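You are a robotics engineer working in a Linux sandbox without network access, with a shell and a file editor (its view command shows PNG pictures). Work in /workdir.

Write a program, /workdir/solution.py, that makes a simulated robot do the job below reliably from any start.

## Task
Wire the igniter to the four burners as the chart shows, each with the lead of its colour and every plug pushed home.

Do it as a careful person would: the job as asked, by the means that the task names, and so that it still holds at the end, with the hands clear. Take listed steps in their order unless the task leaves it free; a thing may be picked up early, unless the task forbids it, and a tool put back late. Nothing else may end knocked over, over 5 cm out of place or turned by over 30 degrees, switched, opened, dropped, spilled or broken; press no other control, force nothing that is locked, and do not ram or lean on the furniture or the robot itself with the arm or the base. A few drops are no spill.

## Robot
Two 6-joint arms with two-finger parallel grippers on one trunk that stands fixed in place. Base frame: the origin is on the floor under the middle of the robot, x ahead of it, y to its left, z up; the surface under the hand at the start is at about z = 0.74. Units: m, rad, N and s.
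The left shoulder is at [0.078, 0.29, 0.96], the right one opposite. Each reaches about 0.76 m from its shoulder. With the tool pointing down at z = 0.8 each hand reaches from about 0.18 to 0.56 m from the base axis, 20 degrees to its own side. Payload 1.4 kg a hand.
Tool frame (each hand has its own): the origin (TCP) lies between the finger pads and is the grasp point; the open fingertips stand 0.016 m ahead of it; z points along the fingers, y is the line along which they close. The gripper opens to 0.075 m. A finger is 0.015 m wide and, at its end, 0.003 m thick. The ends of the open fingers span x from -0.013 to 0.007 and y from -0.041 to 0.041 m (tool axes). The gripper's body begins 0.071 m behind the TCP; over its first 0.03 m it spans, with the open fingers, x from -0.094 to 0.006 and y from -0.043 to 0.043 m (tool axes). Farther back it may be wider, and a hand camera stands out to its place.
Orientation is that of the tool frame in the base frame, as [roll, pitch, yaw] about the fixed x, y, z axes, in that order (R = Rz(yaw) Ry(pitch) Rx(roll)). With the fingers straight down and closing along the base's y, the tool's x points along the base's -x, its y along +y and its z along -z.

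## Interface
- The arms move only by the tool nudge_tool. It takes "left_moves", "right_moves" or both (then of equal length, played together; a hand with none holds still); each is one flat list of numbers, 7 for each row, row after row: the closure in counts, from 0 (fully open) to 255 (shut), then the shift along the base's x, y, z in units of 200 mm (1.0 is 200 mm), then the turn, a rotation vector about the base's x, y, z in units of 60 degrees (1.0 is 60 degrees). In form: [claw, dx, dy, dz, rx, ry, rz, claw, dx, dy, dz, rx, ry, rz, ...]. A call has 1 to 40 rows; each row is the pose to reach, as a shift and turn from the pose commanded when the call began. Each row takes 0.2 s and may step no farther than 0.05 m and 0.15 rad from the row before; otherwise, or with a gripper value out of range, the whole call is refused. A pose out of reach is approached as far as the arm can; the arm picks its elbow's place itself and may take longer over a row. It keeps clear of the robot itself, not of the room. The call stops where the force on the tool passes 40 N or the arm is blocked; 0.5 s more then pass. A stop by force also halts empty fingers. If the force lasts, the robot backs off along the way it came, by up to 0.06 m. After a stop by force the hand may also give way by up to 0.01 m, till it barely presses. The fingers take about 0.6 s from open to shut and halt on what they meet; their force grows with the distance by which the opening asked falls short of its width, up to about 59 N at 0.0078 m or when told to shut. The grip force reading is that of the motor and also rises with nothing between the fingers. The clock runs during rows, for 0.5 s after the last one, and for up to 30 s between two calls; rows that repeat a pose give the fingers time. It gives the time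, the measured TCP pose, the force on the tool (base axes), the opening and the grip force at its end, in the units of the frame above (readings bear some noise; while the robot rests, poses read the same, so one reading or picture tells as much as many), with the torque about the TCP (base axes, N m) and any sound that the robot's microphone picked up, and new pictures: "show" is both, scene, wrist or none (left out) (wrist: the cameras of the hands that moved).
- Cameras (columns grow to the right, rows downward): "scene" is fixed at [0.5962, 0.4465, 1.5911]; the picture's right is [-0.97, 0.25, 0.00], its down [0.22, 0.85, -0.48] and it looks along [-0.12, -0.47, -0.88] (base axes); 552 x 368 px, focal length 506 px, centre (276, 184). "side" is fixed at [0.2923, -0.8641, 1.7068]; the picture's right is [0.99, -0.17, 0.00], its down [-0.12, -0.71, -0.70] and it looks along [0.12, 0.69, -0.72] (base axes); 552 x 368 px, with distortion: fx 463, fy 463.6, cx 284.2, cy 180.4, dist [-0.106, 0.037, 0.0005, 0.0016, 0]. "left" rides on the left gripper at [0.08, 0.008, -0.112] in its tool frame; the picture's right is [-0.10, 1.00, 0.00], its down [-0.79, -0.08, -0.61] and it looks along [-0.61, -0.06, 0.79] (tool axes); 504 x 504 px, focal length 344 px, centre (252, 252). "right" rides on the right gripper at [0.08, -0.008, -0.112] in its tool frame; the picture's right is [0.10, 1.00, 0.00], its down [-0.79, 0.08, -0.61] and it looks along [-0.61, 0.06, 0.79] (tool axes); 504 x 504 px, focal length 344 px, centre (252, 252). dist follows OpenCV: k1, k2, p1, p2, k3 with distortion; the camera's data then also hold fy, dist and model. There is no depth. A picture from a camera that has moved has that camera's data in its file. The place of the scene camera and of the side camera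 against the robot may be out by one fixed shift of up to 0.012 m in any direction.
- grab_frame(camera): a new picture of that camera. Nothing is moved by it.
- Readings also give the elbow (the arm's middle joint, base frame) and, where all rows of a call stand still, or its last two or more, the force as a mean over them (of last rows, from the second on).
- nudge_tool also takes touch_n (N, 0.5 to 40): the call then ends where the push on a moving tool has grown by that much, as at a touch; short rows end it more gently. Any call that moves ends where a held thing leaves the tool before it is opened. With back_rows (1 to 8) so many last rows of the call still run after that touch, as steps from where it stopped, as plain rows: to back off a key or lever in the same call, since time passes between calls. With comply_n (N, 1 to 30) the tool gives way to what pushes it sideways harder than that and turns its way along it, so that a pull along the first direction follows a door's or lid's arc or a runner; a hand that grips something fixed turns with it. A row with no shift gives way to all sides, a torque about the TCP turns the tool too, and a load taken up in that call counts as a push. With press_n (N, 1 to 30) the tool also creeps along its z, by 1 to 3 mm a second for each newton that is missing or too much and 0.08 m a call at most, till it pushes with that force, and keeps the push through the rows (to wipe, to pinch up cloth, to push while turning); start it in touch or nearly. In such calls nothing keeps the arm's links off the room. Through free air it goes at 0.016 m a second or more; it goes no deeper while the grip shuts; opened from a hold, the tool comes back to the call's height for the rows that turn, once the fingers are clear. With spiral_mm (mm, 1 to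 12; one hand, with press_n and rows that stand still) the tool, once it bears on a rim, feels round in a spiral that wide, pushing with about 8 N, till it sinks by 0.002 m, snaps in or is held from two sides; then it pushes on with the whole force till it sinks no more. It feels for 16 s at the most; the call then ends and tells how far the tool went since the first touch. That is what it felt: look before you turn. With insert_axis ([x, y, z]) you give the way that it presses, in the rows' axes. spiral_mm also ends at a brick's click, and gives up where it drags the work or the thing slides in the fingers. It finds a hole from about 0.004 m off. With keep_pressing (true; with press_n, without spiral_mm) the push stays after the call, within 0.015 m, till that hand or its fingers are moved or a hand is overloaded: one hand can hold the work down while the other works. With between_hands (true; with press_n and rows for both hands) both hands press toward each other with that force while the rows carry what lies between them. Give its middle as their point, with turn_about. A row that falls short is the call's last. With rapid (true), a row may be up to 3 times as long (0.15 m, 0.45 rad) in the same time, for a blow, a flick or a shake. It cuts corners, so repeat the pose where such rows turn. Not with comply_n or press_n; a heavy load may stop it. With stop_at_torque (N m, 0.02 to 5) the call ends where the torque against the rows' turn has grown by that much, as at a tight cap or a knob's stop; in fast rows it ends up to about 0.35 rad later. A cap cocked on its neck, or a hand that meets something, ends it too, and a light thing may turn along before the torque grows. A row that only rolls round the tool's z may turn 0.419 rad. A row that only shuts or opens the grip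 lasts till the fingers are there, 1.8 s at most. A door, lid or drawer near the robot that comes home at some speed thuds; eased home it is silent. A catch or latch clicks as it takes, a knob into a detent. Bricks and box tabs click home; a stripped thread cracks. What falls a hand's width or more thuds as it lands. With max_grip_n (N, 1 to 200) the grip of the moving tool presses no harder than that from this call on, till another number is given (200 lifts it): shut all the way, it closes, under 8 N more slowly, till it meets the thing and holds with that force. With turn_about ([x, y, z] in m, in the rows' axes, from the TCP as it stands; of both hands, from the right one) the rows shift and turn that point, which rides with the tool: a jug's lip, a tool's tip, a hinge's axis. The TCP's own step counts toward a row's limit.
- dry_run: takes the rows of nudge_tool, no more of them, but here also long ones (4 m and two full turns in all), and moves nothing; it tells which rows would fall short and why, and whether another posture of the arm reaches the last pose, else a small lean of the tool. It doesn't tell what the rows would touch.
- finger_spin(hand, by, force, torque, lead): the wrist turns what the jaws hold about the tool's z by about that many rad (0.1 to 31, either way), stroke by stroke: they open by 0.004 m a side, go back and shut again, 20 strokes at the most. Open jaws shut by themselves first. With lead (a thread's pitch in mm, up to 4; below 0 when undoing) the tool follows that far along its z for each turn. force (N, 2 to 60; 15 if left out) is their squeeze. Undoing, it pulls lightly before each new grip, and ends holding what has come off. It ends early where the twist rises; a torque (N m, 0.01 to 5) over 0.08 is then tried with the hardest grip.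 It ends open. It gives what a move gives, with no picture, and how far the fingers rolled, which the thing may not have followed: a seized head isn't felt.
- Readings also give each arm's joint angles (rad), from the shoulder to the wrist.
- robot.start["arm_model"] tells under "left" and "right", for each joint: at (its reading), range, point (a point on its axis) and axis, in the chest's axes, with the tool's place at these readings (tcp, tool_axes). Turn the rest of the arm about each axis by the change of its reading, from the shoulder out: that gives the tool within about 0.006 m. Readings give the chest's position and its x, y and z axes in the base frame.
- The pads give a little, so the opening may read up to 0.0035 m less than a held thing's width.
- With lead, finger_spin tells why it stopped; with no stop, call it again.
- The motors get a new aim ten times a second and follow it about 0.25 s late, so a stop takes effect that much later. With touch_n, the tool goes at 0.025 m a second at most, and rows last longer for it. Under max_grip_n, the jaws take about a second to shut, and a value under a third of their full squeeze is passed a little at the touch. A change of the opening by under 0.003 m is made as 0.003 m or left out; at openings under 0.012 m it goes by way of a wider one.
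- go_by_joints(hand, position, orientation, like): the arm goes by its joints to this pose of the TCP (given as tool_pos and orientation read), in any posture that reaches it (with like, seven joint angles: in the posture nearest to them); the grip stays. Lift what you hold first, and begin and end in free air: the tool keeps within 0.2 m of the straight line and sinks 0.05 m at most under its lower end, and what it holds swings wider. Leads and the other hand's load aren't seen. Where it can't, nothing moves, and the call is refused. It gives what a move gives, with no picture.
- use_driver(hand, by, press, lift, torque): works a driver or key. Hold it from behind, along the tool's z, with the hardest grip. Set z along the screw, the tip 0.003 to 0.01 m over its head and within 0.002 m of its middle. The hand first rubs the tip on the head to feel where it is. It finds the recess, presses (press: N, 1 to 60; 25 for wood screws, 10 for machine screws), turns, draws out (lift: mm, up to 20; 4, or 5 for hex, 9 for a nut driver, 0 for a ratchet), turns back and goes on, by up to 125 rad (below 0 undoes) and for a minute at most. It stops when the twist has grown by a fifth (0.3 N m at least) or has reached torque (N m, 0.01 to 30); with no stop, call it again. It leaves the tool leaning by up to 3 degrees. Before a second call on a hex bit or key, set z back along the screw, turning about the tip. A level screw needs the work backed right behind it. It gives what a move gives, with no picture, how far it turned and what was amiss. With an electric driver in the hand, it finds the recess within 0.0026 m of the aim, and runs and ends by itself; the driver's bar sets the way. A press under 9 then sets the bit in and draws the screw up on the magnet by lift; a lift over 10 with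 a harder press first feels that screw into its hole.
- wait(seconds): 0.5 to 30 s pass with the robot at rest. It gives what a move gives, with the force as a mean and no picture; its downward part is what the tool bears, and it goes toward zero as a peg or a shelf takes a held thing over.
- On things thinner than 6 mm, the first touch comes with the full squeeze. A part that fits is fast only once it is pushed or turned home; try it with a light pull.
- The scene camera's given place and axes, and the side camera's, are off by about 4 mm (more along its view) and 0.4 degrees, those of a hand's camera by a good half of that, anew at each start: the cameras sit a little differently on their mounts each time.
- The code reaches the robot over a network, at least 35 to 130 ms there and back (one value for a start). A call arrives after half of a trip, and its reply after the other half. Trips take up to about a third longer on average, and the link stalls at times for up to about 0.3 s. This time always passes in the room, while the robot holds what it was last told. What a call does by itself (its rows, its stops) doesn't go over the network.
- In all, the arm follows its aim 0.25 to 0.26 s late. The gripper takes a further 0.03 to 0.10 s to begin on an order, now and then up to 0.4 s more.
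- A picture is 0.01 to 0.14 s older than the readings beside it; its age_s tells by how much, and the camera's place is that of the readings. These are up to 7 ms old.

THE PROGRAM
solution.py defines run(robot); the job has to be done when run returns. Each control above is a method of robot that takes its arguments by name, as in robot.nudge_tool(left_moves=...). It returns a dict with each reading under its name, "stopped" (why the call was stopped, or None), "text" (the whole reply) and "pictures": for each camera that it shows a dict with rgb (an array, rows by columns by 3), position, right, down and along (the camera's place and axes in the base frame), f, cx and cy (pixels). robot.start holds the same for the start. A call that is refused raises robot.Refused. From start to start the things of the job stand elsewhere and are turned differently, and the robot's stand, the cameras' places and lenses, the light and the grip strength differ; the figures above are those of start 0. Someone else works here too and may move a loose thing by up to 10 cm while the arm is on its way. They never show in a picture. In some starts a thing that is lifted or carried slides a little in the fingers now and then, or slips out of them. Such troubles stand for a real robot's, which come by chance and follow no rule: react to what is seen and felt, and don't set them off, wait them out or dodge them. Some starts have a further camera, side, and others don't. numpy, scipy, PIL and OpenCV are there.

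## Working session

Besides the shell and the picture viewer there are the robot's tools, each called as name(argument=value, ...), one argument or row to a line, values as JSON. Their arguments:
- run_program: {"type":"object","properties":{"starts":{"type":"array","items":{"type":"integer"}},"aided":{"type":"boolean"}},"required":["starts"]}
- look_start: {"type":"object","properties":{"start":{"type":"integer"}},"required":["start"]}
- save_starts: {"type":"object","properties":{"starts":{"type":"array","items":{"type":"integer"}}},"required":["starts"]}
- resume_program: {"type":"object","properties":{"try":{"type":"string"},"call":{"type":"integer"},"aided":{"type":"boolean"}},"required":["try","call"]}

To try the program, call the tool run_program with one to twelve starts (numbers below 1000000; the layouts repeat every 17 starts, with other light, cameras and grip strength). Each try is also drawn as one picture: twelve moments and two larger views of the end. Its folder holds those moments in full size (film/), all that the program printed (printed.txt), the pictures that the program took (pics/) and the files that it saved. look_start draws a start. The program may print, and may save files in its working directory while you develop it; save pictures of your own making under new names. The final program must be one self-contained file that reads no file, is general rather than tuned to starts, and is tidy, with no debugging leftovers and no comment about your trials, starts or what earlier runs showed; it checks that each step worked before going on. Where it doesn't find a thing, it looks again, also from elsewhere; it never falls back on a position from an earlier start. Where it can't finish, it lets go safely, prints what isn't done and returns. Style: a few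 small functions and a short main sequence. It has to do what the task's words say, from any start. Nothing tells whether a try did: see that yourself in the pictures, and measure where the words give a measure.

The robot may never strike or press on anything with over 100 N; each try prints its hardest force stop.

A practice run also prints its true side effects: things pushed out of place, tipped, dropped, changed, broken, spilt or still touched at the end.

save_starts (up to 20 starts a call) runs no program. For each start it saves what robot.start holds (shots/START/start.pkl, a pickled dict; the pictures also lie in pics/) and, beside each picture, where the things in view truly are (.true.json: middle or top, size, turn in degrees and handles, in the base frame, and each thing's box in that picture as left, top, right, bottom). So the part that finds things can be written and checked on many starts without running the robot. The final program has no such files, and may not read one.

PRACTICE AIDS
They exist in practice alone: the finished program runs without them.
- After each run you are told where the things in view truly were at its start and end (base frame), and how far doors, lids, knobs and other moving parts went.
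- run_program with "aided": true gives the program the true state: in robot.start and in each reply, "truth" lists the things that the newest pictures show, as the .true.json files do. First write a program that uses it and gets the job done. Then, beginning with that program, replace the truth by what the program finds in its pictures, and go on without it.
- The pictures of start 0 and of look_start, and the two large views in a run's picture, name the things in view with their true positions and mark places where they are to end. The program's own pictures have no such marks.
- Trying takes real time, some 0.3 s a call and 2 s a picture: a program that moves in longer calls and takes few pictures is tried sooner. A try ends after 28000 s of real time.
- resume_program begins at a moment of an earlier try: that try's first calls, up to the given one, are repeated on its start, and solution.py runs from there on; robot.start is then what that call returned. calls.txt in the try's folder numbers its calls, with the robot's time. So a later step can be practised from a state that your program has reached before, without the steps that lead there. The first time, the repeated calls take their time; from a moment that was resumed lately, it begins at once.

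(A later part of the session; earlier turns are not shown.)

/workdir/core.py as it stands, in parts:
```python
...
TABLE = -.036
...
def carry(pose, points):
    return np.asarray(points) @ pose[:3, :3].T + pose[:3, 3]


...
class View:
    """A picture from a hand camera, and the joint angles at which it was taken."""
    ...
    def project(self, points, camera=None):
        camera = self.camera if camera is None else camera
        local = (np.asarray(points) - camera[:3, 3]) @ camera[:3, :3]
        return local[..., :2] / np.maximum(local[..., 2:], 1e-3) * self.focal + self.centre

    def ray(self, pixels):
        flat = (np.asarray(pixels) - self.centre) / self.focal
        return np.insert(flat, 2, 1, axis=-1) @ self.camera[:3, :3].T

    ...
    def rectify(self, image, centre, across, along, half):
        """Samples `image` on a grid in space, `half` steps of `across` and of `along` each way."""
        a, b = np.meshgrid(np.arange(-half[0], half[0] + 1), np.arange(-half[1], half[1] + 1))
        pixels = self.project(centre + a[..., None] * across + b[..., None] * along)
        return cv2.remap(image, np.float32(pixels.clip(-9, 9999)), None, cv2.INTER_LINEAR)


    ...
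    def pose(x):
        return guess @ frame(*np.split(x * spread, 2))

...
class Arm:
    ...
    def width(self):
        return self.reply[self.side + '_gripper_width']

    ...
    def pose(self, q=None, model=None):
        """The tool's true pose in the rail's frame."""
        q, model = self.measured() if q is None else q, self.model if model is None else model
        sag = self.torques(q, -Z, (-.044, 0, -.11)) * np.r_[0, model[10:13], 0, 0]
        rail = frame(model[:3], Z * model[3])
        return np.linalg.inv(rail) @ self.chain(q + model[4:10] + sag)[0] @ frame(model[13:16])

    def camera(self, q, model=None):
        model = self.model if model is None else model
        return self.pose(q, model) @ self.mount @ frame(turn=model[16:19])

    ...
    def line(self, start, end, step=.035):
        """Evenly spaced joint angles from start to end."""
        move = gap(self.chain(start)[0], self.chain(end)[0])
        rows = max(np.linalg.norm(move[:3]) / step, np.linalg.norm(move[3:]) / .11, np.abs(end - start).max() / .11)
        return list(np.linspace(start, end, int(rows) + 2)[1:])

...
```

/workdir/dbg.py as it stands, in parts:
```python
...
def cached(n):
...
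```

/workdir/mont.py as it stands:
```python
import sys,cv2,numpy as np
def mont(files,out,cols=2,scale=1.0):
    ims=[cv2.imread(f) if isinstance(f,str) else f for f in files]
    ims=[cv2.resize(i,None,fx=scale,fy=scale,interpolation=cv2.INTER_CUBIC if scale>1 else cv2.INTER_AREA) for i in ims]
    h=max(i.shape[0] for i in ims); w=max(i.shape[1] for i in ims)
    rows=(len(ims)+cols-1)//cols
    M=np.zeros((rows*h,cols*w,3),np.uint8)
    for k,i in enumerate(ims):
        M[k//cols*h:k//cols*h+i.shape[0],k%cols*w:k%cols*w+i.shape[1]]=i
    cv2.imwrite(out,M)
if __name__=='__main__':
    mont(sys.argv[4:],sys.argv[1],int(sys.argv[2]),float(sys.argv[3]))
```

View /workdir/v/a.png

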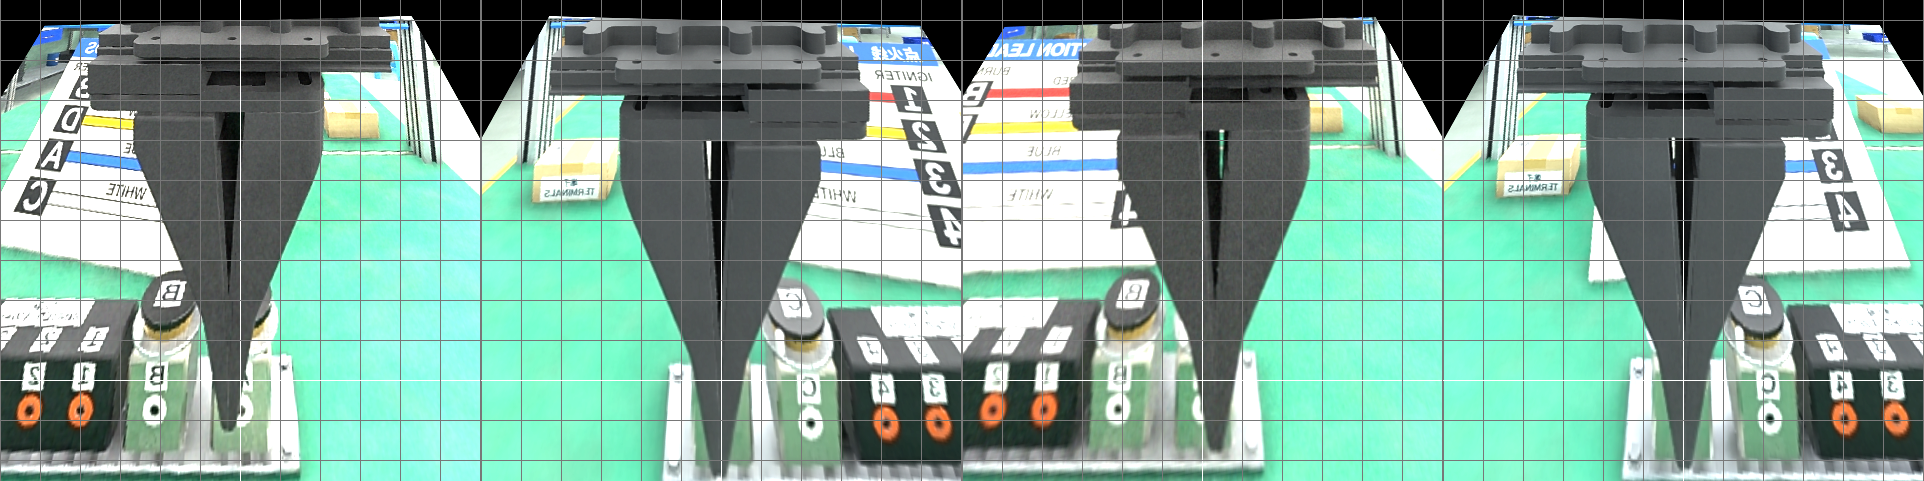

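```bash
cd /workdir; cat > t4.py <<'E'
from dbg import *
from core import *
P=[];ims=[]
for n in range(17):
  for a in cached(n):
    pic=a.robot.start['pictures'][a.side]; a.model=a.USUAL.copy(); v=View(a,pic); T=a.pose(v.q)
    rgb=cv2.GaussianBlur(v.rgb,(0,0),.6); mat=np.median(rgb[v.masks['mat']][:,1])
    dark=rgb.max(2)<.66*mat; px=[]
    for s in(-1,1):
        u,w=v.project(carry(T,[.004,s*.0385,.018])).astype(int)
        _,lab,stats,_=cv2.connectedComponentsWithStats(np.uint8(dark[w-22:w+23,u-22:u+23]))
        k=1+stats[1:,4].argmax(); r,c=np.nonzero(lab==k); top=r<r.min()+3
        px.append([c[top].mean()+u-22,r.min()+w-22.5]); 
        im=cv2.resize(v.rgb[w-22:w+23,u-22:u+23,::-1],None,fx=2,fy=2); cv2.circle(im,(int(c[top].mean()*2),r.min()*2),2,(0,0,255),-1); ims.append(im)
    d=v.ray(np.array(px))@T[:3,:3]; o=a.mount[:3,3]
    A=np.c_[-d[0],d[1]]; t=np.linalg.lstsq(A,[0,a.width()+.002,0],rcond=None)[0]
    P.append(o+(d[0]*t[0]+d[1]*t[1])/2)
P=np.array(P)*1e3; print(P.round(1).T); print(np.median(P,0),P.std(0))
mont(ims,'v/a.png',16)
a=cached(0)[0]; v=a.all[0]; v.camera=a.camera(v.q)
im=v.rectify(v.rgb,np.array([0,0,TABLE+.005]),Y*.0004,X*.0004,(650,150))[...,::-1].copy()
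for k in range(0,1301,25): cv2.line(im,(k,140),(k,160),(0,0,255))
for k in range(0,301,25): cv2.line(im,(0,k),(120,k),(0,0,255));cv2.line(im,(1180,k),(1300,k),(0,0,255))
v=a.all[4];v.camera=a.camera(v.q)
im2=v.rectify(v.rgb,np.array([0,0,0.01]),-Y*.0004,-Z*.0004,(650,150))[...,::-1].copy()
for k in range(0,301,25): cv2.line(im2,(0,k),(1300,k),(0,0,255))
cv2.imwrite('v/b.png',np.vstack([im,im2]))
mont(['v/a.png','v/b.png'],'v/a.png',1)
E
python3 t4.py
```

```text
[[ 7.7 11.6 10.7  5.9  7.2  7.9  6.1  6.8  6.4  7.9  8.5  9.1  7.1 14.9
   8.1  3.3  6.9  7.6  9.2 10.9  9.3  7.3 -1.   3.   8.3  5.2  6.1  8.3
   6.8 10.8  9.2 12.2  9.2  5.6]
 [-2.6 -1.5 -2.2  1.5 -2.4 -0.8  1.4 -2.2  0.9  2.2  2.5 -2.3 -0.2  1.5
  -2.6 -1.6  3.8 -2.1  3.9 -0.3  5.2 -0.5 -0.9  0.3  1.6  1.1 -1.8 -0.1
   0.5 -0.5 -0.6 -1.8  0.4 -2.3]
 [ 9.6 13.3 13.3 12.9 13.1 13.2 13.4 13.5 14.3 11.9 12.4 14.8 14.   6.7
  11.3 24.8 15.8 13.  12.8 13.3 13.7 13.3 28.9 16.  11.4 12.7 14.4 10.4
  15.1 12.2 13.6 10.5 11.4 14.9]]
[ 7.80765416 -0.38779004 13.30124206] [2.81285526 2.0137754  3.77585972]
```

```bash
cd /workdir && ls && cat core.py
```

```text
__pycache__
cache
calib.py
calib3.py
calib4.py
core.py
dbg.png
dbg.py
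dev2.py
exp1.py
exp2.py
exp3.py
exp4.py
exp5.py
exp6.py
harness.py
kin.py
lastpics.py
mont.py
old
pics
runs
shots
solution.py
start0
t1.py
t2.py
t3.py
t4.py
v
"""Wires the igniter to the four burners as the chart shows.

Every place is given in the frame of the rail that carries them: the origin lies in the middle of
the row of sockets, x points into the sockets, y along the row to the robot's left, and z up.
"""
import cv2
import numpy as np
from scipy.optimize import least_squares

SOCKETS = np.array([[0, y, 0] for y in (.186, .118, .06, .02, -.02, -.06, -.118, -.186)])
TABLE = -.036
LYING = TABLE + .0065
X, Y, Z = np.eye(3)
COLOURS = ('red', 'yellow', 'blue', 'white')


# Geometry

def frame(position=(0, 0, 0), turn=(0, 0, 0)):
    pose = np.eye(4)
    pose[:3, :3] = cv2.Rodrigues(np.array(turn, float))[0]
    pose[:3, 3] = position
    return pose


def turned(axis, degrees):
    return frame(turn=axis * np.radians(degrees))


def carry(pose, points):
    return np.asarray(points) @ pose[:3, :3].T + pose[:3, 3]


def gap(a, b):
    """The shift and the rotation vector that take pose a to pose b."""
    return np.r_[b[:3, 3] - a[:3, 3], cv2.Rodrigues(b[:3, :3] @ a[:3, :3].T)[0].ravel()]


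def hand_pose(position, yaw=0, tilt=0):
    """The fingers point down, then lean `tilt` degrees forward; forward is `yaw` degrees from x."""
    return frame(position) @ turned(Z, yaw) @ turned(Y, 180 - tilt)


def view_pose(point, distance, yaw, dip):
    """The hand's pose from which its camera sees a point clear of the fingers, `dip` degrees down."""
    return hand_pose(point, yaw, 74 - dip) @ frame(distance * np.array([.274, 0, -.962]) - [.08, 0, -.112])


# Pictures

def colour_masks(rgb):
    """Sorts the pixels by colour, after balancing the picture on the green mat."""
    rgb = cv2.GaussianBlur(np.float32(rgb) / 255, (0, 0), .6)
    for _ in range(2):
        hue, saturation, value = cv2.split(cv2.cvtColor(rgb, cv2.COLOR_RGB2HSV))
        mat = (hue > 110) & (hue < 185) & (saturation > .24) & (value > .12)
        if mat.sum() > 2000:
            rgb = rgb * np.float32([.31, .6, .475]) / np.median(rgb[mat][::7], axis=0)
    return {'mat': mat,
            'red': ((hue < 13) | (hue > 335)) & (saturation > .4) & (value > .25),
            'yellow': (hue > 33) & (hue < 75) & (saturation > .42) & (value > .3),
            'blue': (hue > 198) & (hue < 240) & (saturation > .42) & (value > .25),
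            'white': (saturation < .22) & (value > .5)}


class View:
    """A picture from a hand camera, and the joint angles at which it was taken."""

    def __init__(self, arm, picture):
        self.arm, self.q, self.rgb = arm, arm.measured(), picture['rgb']
        self.focal, self.centre = picture['f'], np.array([picture['cx'], picture['cy']]) - .5
        self.camera = arm.camera(self.q)
        self.masks, self.marks = colour_masks(self.rgb), None

    def project(self, points, camera=None):
        camera = self.camera if camera is None else camera
        local = (np.asarray(points) - camera[:3, 3]) @ camera[:3, :3]
        return local[..., :2] / np.maximum(local[..., 2:], 1e-3) * self.focal + self.centre

    def ray(self, pixels):
        flat = (np.asarray(pixels) - self.centre) / self.focal
        return np.insert(flat, 2, 1, axis=-1) @ self.camera[:3, :3].T

    def at_height(self, pixels, z):
        rays = self.ray(pixels)
        return self.camera[:3, 3] + rays * (z - self.camera[2, 3]) / rays[..., 2:]

    def rectify(self, image, centre, across, along, half):
        """Samples `image` on a grid in space, `half` steps of `across` and of `along` each way."""
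        a, b = np.meshgrid(np.arange(-half[0], half[0] + 1), np.arange(-half[1], half[1] + 1))
        pixels = self.project(centre + a[..., None] * across + b[..., None] * along)
        return cv2.remap(image, np.float32(pixels.clip(-9, 9999)), None, cv2.INTER_LINEAR)


def orange_rings(view):
    """The pixels of the igniter's four socket rings from left to right, or None."""
    hue, saturation, value = cv2.split(cv2.cvtColor(view.rgb, cv2.COLOR_RGB2HSV))
    mask = np.uint8((hue >= 5) & (hue <= 17) & (saturation > 120) & (value > 60))
    contours, tree = cv2.findContours(mask, cv2.RETR_CCOMP, cv2.CHAIN_APPROX_NONE)
    rings = []
    for contour, (_, _, hole, outer) in zip(contours, tree[0] if contours else []):
        if outer < 0 <= hole and len(contour) > 15:
            centre, (a, b), _ = cv2.fitEllipse(contour)
            if abs(cv2.contourArea(contour) / (a * b * np.pi / 4) - 1) < .12:
                rings.append(centre)
    return np.array(sorted(rings, reverse=True)) if len(rings) == 4 else None


def match_rings(view, reach=.005, step=.0004):
    """The sockets whose rings are in sight near their expected places, and their pixels."""
    radius = np.hypot(*np.mgrid[-29:30, -29:30]) * step
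    template = cv2.GaussianBlur(np.float32((radius < .0092) - 1.3 * (radius < .003)), (0, 0), 1.2)
    red, margin, points, pixels = np.float32(view.rgb[..., 0]), int(reach / step), [], []
    for socket in SOCKETS:
        if np.abs(view.project(socket) - view.centre).max() > view.centre.min() - 15:
            continue
        patch = view.rectify(red, socket, Y * step, Z * step, [29 + margin] * 2)
        score = cv2.matchTemplate(patch, template, cv2.TM_CCOEFF_NORMED)
        _, best, _, (i, j) = cv2.minMaxLoc(score)
        if best > .8 and 0 < min(i, j) and max(i, j) < 2 * margin:
            di, dj = ((a - c) / (a + c - 2 * b) / 2 for a, b, c in (score[j, i - 1:i + 2], score[j - 1:j + 2, i]))
            points.append(socket)
            pixels.append(view.project(socket + step * np.array([0, i + di - margin, j + dj - margin])))
    return np.reshape(points, (-1, 3)), np.reshape(pixels, (-1, 2))


def local_error(view):
    """How the sockets seem to be displaced in a picture, from where the arm's model has them."""
    points, pixels = match_rings(view)
    spread = np.repeat([.0015, .003], 3)

    def shift(x):
        return view.camera @ frame(*np.split(x * spread, 2)) @ np.linalg.inv(view.camera)

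    fit = least_squares(lambda x: np.r_[(view.project(carry(shift(x), points)) - pixels).ravel() / .3, x], np.zeros(6), loss='soft_l1')
    return shift(fit.x), len(points)


# Plugs: a plug's frame lies in the middle of its body, with x along the pin.

def solid(*sections):
    """Points on round cross-sections, each given by its place along x and its radius."""
    angles = np.arange(10) * np.pi / 5
    return np.array([[x, r * np.cos(a), r * np.sin(a)] for x, r in sections for a in angles])


BODY = np.array([(np.array([.013, .0065, .0065]) - .0009 * (np.arange(3) != i)) * sign
                 for i in range(3) for sign in 2 * np.array(list(np.ndindex(2, 2, 2))) - 1])
SLEEVE, CABLE, PIN = solid((-.013, .0042), (-.023, .0027)), solid((-.023, .0021), (-.03, .0021)), solid((.013, .002), (.022, .002))


def outside(view, pose, parts, pixels):
    """How far each pixel lies outside the outline of a plug's parts, in pixels."""
    distances = []
    for part in parts:
        hull = cv2.convexHull(np.float32(view.project(carry(pose, part))))[:, 0]
        normals = (np.roll(hull, -1, 0) - hull)[:, ::-1] * np.float32([1, -1])
        normals /= np.linalg.norm(normals, axis=1)[:, None] + 1e-9
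        distances.append((normals @ pixels.T - (normals * hull).sum(1)[:, None]).max(0))
    return np.min(distances, axis=0)


def surroundings(view, pose, reach):
    """The pixels within `reach` of a plug."""
    corners = view.project(carry(pose, np.r_[BODY, SLEEVE, PIN]))
    margin = reach * view.focal / np.linalg.norm(pose[:3, 3] - view.camera[:3, 3])
    low, high = np.clip([corners.min(0) - margin, corners.max(0) + margin], 3, 2 * view.centre - 3).astype(int)
    return np.mgrid[low[0]:high[0] + 1, low[1]:high[1] + 1].reshape(2, -1).T


def edge_points(view, colour, pixels):
    """Where, among these pixels, the colour ends, to a fraction of a pixel."""
    mask = np.uint8(view.masks[colour])
    rim = pixels[(mask > cv2.erode(mask, None))[pixels[:, 1], pixels[:, 0]]]
    if not len(rim):
        return np.zeros((0, 2))
    rise = np.dstack(np.gradient(cv2.GaussianBlur(np.float32(mask), (0, 0), 1.2))[::-1])[rim[:, 1], rim[:, 0]]
    outward = -rise / (np.linalg.norm(rise, axis=1)[:, None] + 1e-9)
    steps = np.arange(-2.25, 3.3, .5)
    profiles = cv2.remap(np.float32(view.rgb), np.float32(rim[:, None] + steps[:, None] * outward[:, None]), None, cv2.INTER_LINEAR)
    weights = np.linalg.norm(np.diff(profiles, axis=1), axis=2) ** 3 + 1e-9
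    return rim + (weights @ (steps[1:] - .25) / weights.sum(1))[:, None] * outward


def fit_plug(views, colour, guess, spread):
    """Fits a plug's outline to the pictures; `spread` tells how far off each of the guess's six
    coordinates may be. Gives the pose and the share of the body's outline that was found there."""
    edges = [edge_points(view, colour, surroundings(view, guess, .006)) for view in views]
    spread, x = np.array(spread), np.zeros(6)
    steps = np.repeat([1e-4, 5e-3], 3) / spread

    def pose(x):
        return guess @ frame(*np.split(x * spread, 2))

    def misses(x):
        return np.concatenate([outside(view, pose(x), [BODY, SLEEVE], points) for view, points in zip(views, edges)])

    for tolerance in (6, 5, 4, 3, 2, 1.5, 1, 1, .7, .7, .7, .7):
        miss = misses(x)
        slopes = np.transpose([(misses(x + step * unit) - miss) / step for step, unit in zip(steps, np.eye(6))])
        weighted = slopes.T / (1 + (miss / tolerance) ** 2) ** 2 / (2 * tolerance) ** 2
        x = x - np.linalg.solve(weighted @ slopes + np.eye(6), weighted @ miss + x)
    found = sum((np.abs(outside(view, pose(x), [BODY], points)) < 1).sum() for view, points in zip(views, edges))
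    length = sum(cv2.arcLength(cv2.convexHull(np.float32(view.project(carry(pose(x), BODY)))), True) for view in views)
    return pose(x), found / length


def find_plugs(view, colour):
    """The plugs of a colour that lie on the mat in a picture."""
    step, centre = .001, np.array([-.13, 0, LYING])
    plan = view.rectify(np.uint8(view.masks[colour]) * 255, centre, X * step, Y * step, (250, 560))
    depth = cv2.distanceTransform(np.uint8(plan > 127), cv2.DIST_L2, 5) * step
    count, labels = cv2.connectedComponents(np.uint8(depth > .005))
    plugs = []
    for label in range(1, count):
        rows, columns = np.nonzero(labels == label)
        if len(rows) > 700:
            continue
        place = centre + step * np.array([columns.mean() - 250, rows.mean() - 560, 0])
        guesses = [frame(place) @ turned(Z, yaw) for yaw in range(0, 360, 20)]
        pixels, own, _ = evidence(view, colour, guesses[0], .03)
        guess = min(guesses, key=lambda g: ((outside(view, g, [BODY, SLEEVE, CABLE], pixels) < 0) != own).sum())
        plugs.append(fit_plug([view], colour, guess, [.005, .005, 1e-4, 1e-3, 1e-3, .3]))
    return plugs


# Arms

class Arm:
    """One arm, moved by its joint angles through a model that is fitted to what its camera sees."""

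    JOINTS = [0, 1, 3, 4, 5, 6]
    STIFFNESS = np.array([80, 80, 80, 9.5, 10, 10])
    STICTION = np.array([4, 10, -16, 12, 3, 5]) * 1e-3
    # The model's unknowns: the rail's place and turn, the joints' offsets, their sag under the
    # hand's weight, the hand's shift and the camera's turn.
    USUAL = np.r_[.5, 0, .776, 0, np.zeros(6), .04, 0, 0, np.zeros(6)]
    SPREAD = np.r_[.3, .3, .01, .2, [.035] * 6, .03, .03, .05, [.005] * 3, [.004] * 3]

    def __init__(self, robot, side):
        self.robot, self.side, self.reply = robot, side, robot.start
        model = robot.start['arm_model'][side]
        chest = frame(robot.start['chest position'])
        chest[:3, :3] = np.transpose(robot.start['chest axes'])
        self.zero, self.limits, points, axes = (np.array(model[key])[self.JOINTS] for key in ('at', 'range', 'point', 'axis'))
        self.points, self.axes = carry(chest, points), axes / np.linalg.norm(axes, axis=1)[:, None] @ chest[:3, :3].T
        tool = frame(model['tcp'], cv2.Rodrigues(np.transpose(model['tool_axes']))[0])
        self.tool = chest @ tool
        picture = robot.start['pictures'][side]
        camera = frame(picture['position'], cv2.Rodrigues(np.transpose([picture[key] for key in ('right', 'down', 'along')]))[0])
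        self.mount = np.linalg.inv(self.reading()) @ camera
        self.model, self.views, self.claw = self.USUAL.copy(), [], 0
        self.command = self.measured()

    def reading(self):
        roll, pitch, yaw = self.reply[self.side + '_orientation']
        return frame(self.reply[self.side + '_tool_pos'], Z * yaw) @ frame(turn=Y * pitch) @ frame(turn=X * roll)

    def width(self):
        return self.reply[self.side + '_gripper_width']

    def chain(self, q):
        """The tool's pose as the robot reckons it, in the base frame, and its Jacobian."""
        pose, axes, points = np.eye(4), [], []
        for axis, point, angle in zip(self.axes, self.points, q - self.zero):
            axes.append(pose[:3, :3] @ axis)
            points.append(pose[:3, :3] @ point + pose[:3, 3])
            step = frame(turn=axis * angle)
            step[:3, 3] = point - step[:3, :3] @ point
            pose = pose @ step
        pose = pose @ self.tool
        return pose, np.vstack([np.cross(axes, pose[:3, 3] - points).T, np.transpose(axes)])

    def torques(self, q, force, point):
        """The joint torques for a force (base axes) at a point of the tool."""
        pose, jacobian = self.chain(q)
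        return np.r_[force, np.cross(pose[:3, :3] @ point, force)] @ jacobian

    def pose(self, q=None, model=None):
        """The tool's true pose in the rail's frame."""
        q, model = self.measured() if q is None else q, self.model if model is None else model
        sag = self.torques(q, -Z, (-.044, 0, -.11)) * np.r_[0, model[10:13], 0, 0]
        rail = frame(model[:3], Z * model[3])
        return np.linalg.inv(rail) @ self.chain(q + model[4:10] + sag)[0] @ frame(model[13:16])

    def camera(self, q, model=None):
        model = self.model if model is None else model
        return self.pose(q, model) @ self.mount @ frame(turn=model[16:19])

    def solve(self, error, q):
        """Newton's method on the joints; None where the error doesn't vanish."""
        weights = np.array([1, 1, 1, .2, .2, .2])
        for _ in range(30):
            rest, jacobian = error(q) * weights, self.chain(q)[1] * weights[:, None]
            if np.linalg.norm(rest) < 3e-5:
                return q
            step = np.linalg.solve(jacobian.T @ jacobian + 1e-5 * np.eye(6), jacobian.T @ rest)
            q = q + step * min(1, .5 / np.abs(step).max())
        return None

    def measured(self):
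        """The joint angles, from the tool's pose, which is read more finely than they are."""
        rough, reading = np.array(self.reply[self.side + '_joint angles'])[self.JOINTS], self.reading()
        q = self.solve(lambda q: gap(self.chain(q)[0], reading), rough)
        return rough if q is None else q

    def angles(self, pose, near=None):
        """The joint angles for a true pose, or None where it is out of reach."""
        q = self.solve(lambda q: gap(self.pose(q), pose), np.array([.3, .6, 1.4, .9, 1.57, 0]) if near is None else near)
        return q if q is not None and self.margin(q) > .02 else None

    def margin(self, q):
        return min((q - self.limits[:, 0]).min(), (self.limits[:, 1] - q).min())

    def play(self, path, claw=None, **options):
        """Runs through a list of joint angles; tells whether it got to the end."""
        self.claw = self.claw if claw is None else claw
        for first in range(0, len(path), 40):
            part, origin = path[first:first + 40], self.chain(self.command)[0]
            rows = [np.r_[self.claw, gap(origin, self.chain(q)[0]) / np.repeat([.2, np.pi / 3], 3)] for q in part]
            self.reply = self.robot.nudge_tool(**{self.side + '_moves': np.ravel(rows).tolist()}, **options)
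            self.command = self.measured() if self.reply['stopped'] else part[-1]
            if self.reply['stopped']:
                return False
        return True

    def line(self, start, end, step=.035):
        """Evenly spaced joint angles from start to end."""
        move = gap(self.chain(start)[0], self.chain(end)[0])
        rows = max(np.linalg.norm(move[:3]) / step, np.linalg.norm(move[3:]) / .11, np.abs(end - start).max() / .11)
        return list(np.linspace(start, end, int(rows) + 2)[1:])

    def dither(self, q, rows=10):
        """A dying shake about q, which frees the joints from their friction."""
        return [q + self.STICTION * 2 * (1 - i / rows) * (-1) ** i for i in range(rows + 1)]

    def go(self, pose, claw=None, step=.035, settle=0):
        q = self.angles(pose, self.command)
        return self.play(self.line(self.command, q, step) + (self.dither(q, settle) if settle else [q]), claw)

    def look(self):
        self.play([self.command], show='wrist')
        return View(self, self.reply['pictures'][self.side])

    def calibrate(self, view, points, pixels):
        """Adds a view of known points and fits the model to all such views."""
        view.marks = points, pixels
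        self.views += [] if view in self.views else [view]

        def residuals(x):
            model = self.USUAL + x * self.SPREAD
            misses = [(v.project(v.marks[0], self.camera(v.q, model)) - v.marks[1]).ravel() for v in self.views]
            return np.r_[np.concatenate(misses) / .6, x]

        fit = least_squares(residuals, (self.model - self.USUAL) / self.SPREAD, x_scale='jac', ftol=1e-3, max_nfev=15)
        self.model = self.USUAL + fit.x * self.SPREAD
        view.camera = self.camera(view.q)
        return np.sqrt(np.mean(fit.fun[:-len(fit.x)] ** 2)) * .6
```

```bash
cd /workdir && cat harness.py dbg.py exp2.py exp4.py exp5.py
```

```text
"""Development only: records calls, replays them offline or in front of a resumed run."""
import pickle, os, sys, time, traceback, builtins, numpy as np, cv2
np.set_printoptions(suppress=True, linewidth=220, precision=4)
OUT=[None]
def log(*a):
    print(*a, file=OUT[0] or sys.stdout, flush=True)
def pack(r):
    r=dict(r)
    if r.get('pictures'):
        r['pictures']={k:{**p,'rgb':cv2.imencode('.png',p['rgb'],[cv2.IMWRITE_PNG_COMPRESSION,1])[1]} for k,p in r['pictures'].items()}
    return r
def unpack(r):
    r=dict(r)
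    if r.get('pictures'):
        r['pictures']={k:{**p,'rgb':cv2.imdecode(p['rgb'],cv2.IMREAD_UNCHANGED)} for k,p in r['pictures'].items()}
    return r
def load(run):
    f=open(f'/workdir/runs/{run}/rec.pkl','rb'); L=[]
    while True:
        try: L.append(pickle.load(f))
        except EOFError: return L
class End(BaseException): pass
class Refused(Exception): pass
class Rec:
    def __init__(s, robot, past=None):
        s.robot=robot; s.past=past or []; s.n=0; s.Refused=robot.Refused if robot else Refused
        s.f=open('rec.pkl','wb') if robot else None
        s.start=unpack(s.past[0][2]) if s.past else robot.start
        s.last=s.start; s.dump(('start',{},pack(s.start)))
    def dump(s,x):
        if s.f: pickle.dump(x,s.f); s.f.flush()
    def __getattr__(s,name):
        def call(**k):
            s.n+=1
            if s.n<len(s.past):
                r=unpack(s.past[s.n][2])
                if s.past[s.n][0]!=name: log('REPLAY MISMATCH',s.n,name,s.past[s.n][0])
            elif s.robot is None: raise End()
            else:
                try: r=getattr(s.robot,name)(**k)
                except s.robot.Refused as e:
                    log('REFUSED',e); s.n-=1; raise
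            s.dump((name,k,pack(r))); s.last=r
            extra=[x for x in r['text'].split('\n') if not x.startswith(('left_','right_','chest','t:','left joints','right joints','taken','stops so far'))]
            if extra and name!='grab_frame': log(f'  [{s.n}] t={r.get("t")}',' | '.join(extra)[:330])
            return r
        return call
def run(robot, main, resume=None):
    OUT[0]=open('log.txt','w'); t=time.time()
    R=Rec(robot, load(resume[0])[:resume[1]+1] if resume else None)
    builtins.log=log; builtins.REC=R
    try: main(R)
    except Exception:
        log(traceback.format_exc()); print(traceback.format_exc()[-600:])
    log('END calls',R.n,'t',R.last.get('t'),'real',round(time.time()-t),'cpu',round(time.process_time()))
def replay(run, main, upto=None):
    R=Rec(None, load(run)[:upto+1 if upto else None]); builtins.log=log; builtins.REC=R
    try: main(R)
    except End: pass
    return R
import cv2,numpy as np,core
from mont import mont
def draw(view,pose,im=None,scale=1,col=(255,0,255)):
    im=cv2.resize(view.rgb[...,::-1],None,fx=scale,fy=scale,interpolation=cv2.INTER_CUBIC) if im is None else im
    for part in (core.BODY,core.SLEEVE,core.PIN):
        h=cv2.convexHull(np.float32(view.project(core.carry(pose,part))))
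        cv2.polylines(im,[np.int32(((h+.5)*scale-.5)*16)],True,col,1,cv2.LINE_AA,4)
    return im
def crop(view,pose,half=50,scale=4,extra=()):
    im=draw(view,pose,None,scale)
    for p in extra: cv2.circle(im,tuple(np.int32(((view.project(p)+.5)*scale-.5)*16)),40,(0,255,255),1,cv2.LINE_AA,4)
    c=(view.project(pose[:3,3])*scale).astype(int); h=half*scale
    im=cv2.copyMakeBorder(im,h,h,h,h,cv2.BORDER_CONSTANT); c=c.clip(0,504*scale)
    return im[c[1]:c[1]+2*h,c[0]:c[0]+2*h]
def desc(p):
    a=p[:3,0]; return f"({p[0,3]*1e3:.1f},{p[1,3]*1e3:.1f},{p[2,3]*1e3:.1f}|yaw {np.degrees(np.arctan2(a[1],a[0])):.1f} pitch {np.degrees(np.arcsin(a[2])):.1f} roll {np.degrees(np.arcsin(p[2,1])):.1f})"
import pickle
def cached(n):
    st,d=pickle.load(open(f'/workdir/cache/{n}.pkl','rb'))
    class Rb: start=st
    arms=[]
    for side in('left','right'):
        a=core.Arm(Rb,side); a.model=d[side]['model']; a.all=[]
        for q,rgb,marks in d[side]['views']:
            a.measured=lambda q=q:q
            v=core.View(a,{**st['pictures'][side],'rgb':rgb}); v.marks=marks; a.all.append(v)
        del a.measured
        arms.append(a)
    return arms
from core import *
from dbg import *
import exp1
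def truth(col):
    log('   truth',[(t['centre'],t['yaw'],t['tilt']) for t in REC.last.get('truth',[]) if t['name']==col+' lead plug'])
def grasp_pose(plug,tilt,back=.003,up=.001):
    yaw=np.degrees(np.arctan2(plug[1,0],plug[0,0]))
    return hand_pose(carry(plug,[-back,0,0])+Z*(up-.0065),yaw,tilt)@frame([-.006,0,-.016])
def main(robot):
    L,R=exp1.main(robot)
    plug=frame([-.092,-.183,LYING])@turned(Z,-88.6); tilt=40
    L.go(view_pose(plug[:3,3],.24,-60,52),claw=160); v1=L.look()
    plug,a=fit_plug([v1],'red',plug,[.005,.005,1e-4,1e-3,1e-3,.3]); log(desc(plug),a)
    L.go(frame(Z*.04)@grasp_pose(plug,tilt),settle=8); v2=L.look()
    plug,a=fit_plug([v1,v2],'red',plug,[.005,.005,.005,.05,.05,.3]); log(desc(plug),a)
    ims=[crop(v1,plug),crop(v2,plug)]
    g=grasp_pose(plug,tilt)
    L.go(g,step=.01,settle=10); v3=L.look(); log('off',gap(g,L.pose())); ims.append(crop(v3,plug))
    L.play([L.command]*4,255); log('width',L.width())
    hold=np.linalg.inv(L.pose())@plug; log(hold)
    L.go(frame(Z*.06)@g,step=.015)
    want=frame([-.023-.03,.06,0])@np.linalg.inv(hold)
    L.go(frame([-.04,0,.04])@want); v4=L.look()
    L.go(want,settle=10); v5=L.look()
    for v in(v4,v5):
        p,a=fit_plug([v],'red',L.pose(v.q)@hold,[.003,.002,.002,.02,.05,.02]); log(desc(np.linalg.inv(L.pose(v.q)@hold)@p),a)
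        m=match_rings(v); log(m[0][:,1],v.project(m[0])-m[1])
        ims.append(crop(v,p,extra=SOCKETS))
    mont(ims,'dbg.png',3)
    return L,R,hold,v4,v5
from exp3 import *
def main(robot):
    L,hold,err,S,ims=prep(robot)
    def at(d,y,z): return L.angles(err@frame(S-TIP+[d,y,z])@np.linalg.inv(hold),L.command)
    for y,z in [(4,0),(3,0),(2,0),(-3,0),(-2,0),(0,4),(0,3),(0,2),(0,-3),(0,-2),(0,0)]:
        y/=1e3; z/=1e3
        q=at(-.002,y,z); L.play(L.line(L.command,q,.01)+L.dither(q,8))
        q=at(.008,y,z); q2=pushed(L,q,hold,X*5)
        L.play(L.line(L.command,q,.003)+L.line(q,q2,.004)+L.dither(q2,4),show='wrist'); rep(L,hold,err,f'{y} {z}')
        v=View(L,L.reply['pictures']['left']); ims.append(crop(v,L.pose()@hold,extra=carry(err,SOCKETS)))
        if L.reply['stopped']: break
    q=pushed(L,at(.013,0,0),hold,X*22)
    L.play(L.line(L.command,q,.015)+[q]*2,show='wrist'); rep(L,hold,err,'full')
    v=View(L,L.reply['pictures']['left']); ims.append(crop(v,L.pose()@hold,extra=carry(err,SOCKETS)))
    mont(ims[3:],'dbg.png',4)
from core import *
def park(arm):
    s=1 if arm.side=='left' else -1
    arm.play(arm.line(arm.command,np.array([-.3,-.1,1.8,1.35,1.57,-.3])))
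def learn(arm):
    s=1 if arm.side=='left' else -1
    poses=[hand_pose([-.17,0,.22],0,20)]+[view_pose([0,y*s,0],d,yaw*s,dip) for y,d,yaw,dip in[(0,.26,0,48),(0,.25,-50,45),(0,.25,40,42),(.06,.22,0,28)]]
    for i,p in enumerate(poses):
        if arm.angles(p,arm.command) is None: log('unreachable',i); continue
        arm.go(p,255); v=arm.look(); o=orange_rings(v)
        if o is not None: arm.calibrate(v,SOCKETS[2:6],o)
        m=match_rings(v)
        if len(m[0]): log(arm.side,i,o is not None,len(m[0]),np.abs(v.project(m[0])-m[1]).max().round(1),arm.calibrate(v,*m).round(2))
    log(arm.model)
    out=[]
    for i,p in enumerate([hand_pose([-.14,0,.2],0,52),view_pose([-.12,.2*s,LYING],.40,0,64)]):
        if arm.angles(p,arm.command) is None: log('unreachable',i+5); out.append(None); continue
        arm.go(p,255); out.append(arm.look())
    return out
def main(robot):
    L,R=Arm(robot,'left'),Arm(robot,'right')
    park(R); a=learn(L); park(L); b=learn(R); park(R)
    return L,R,a,b
```

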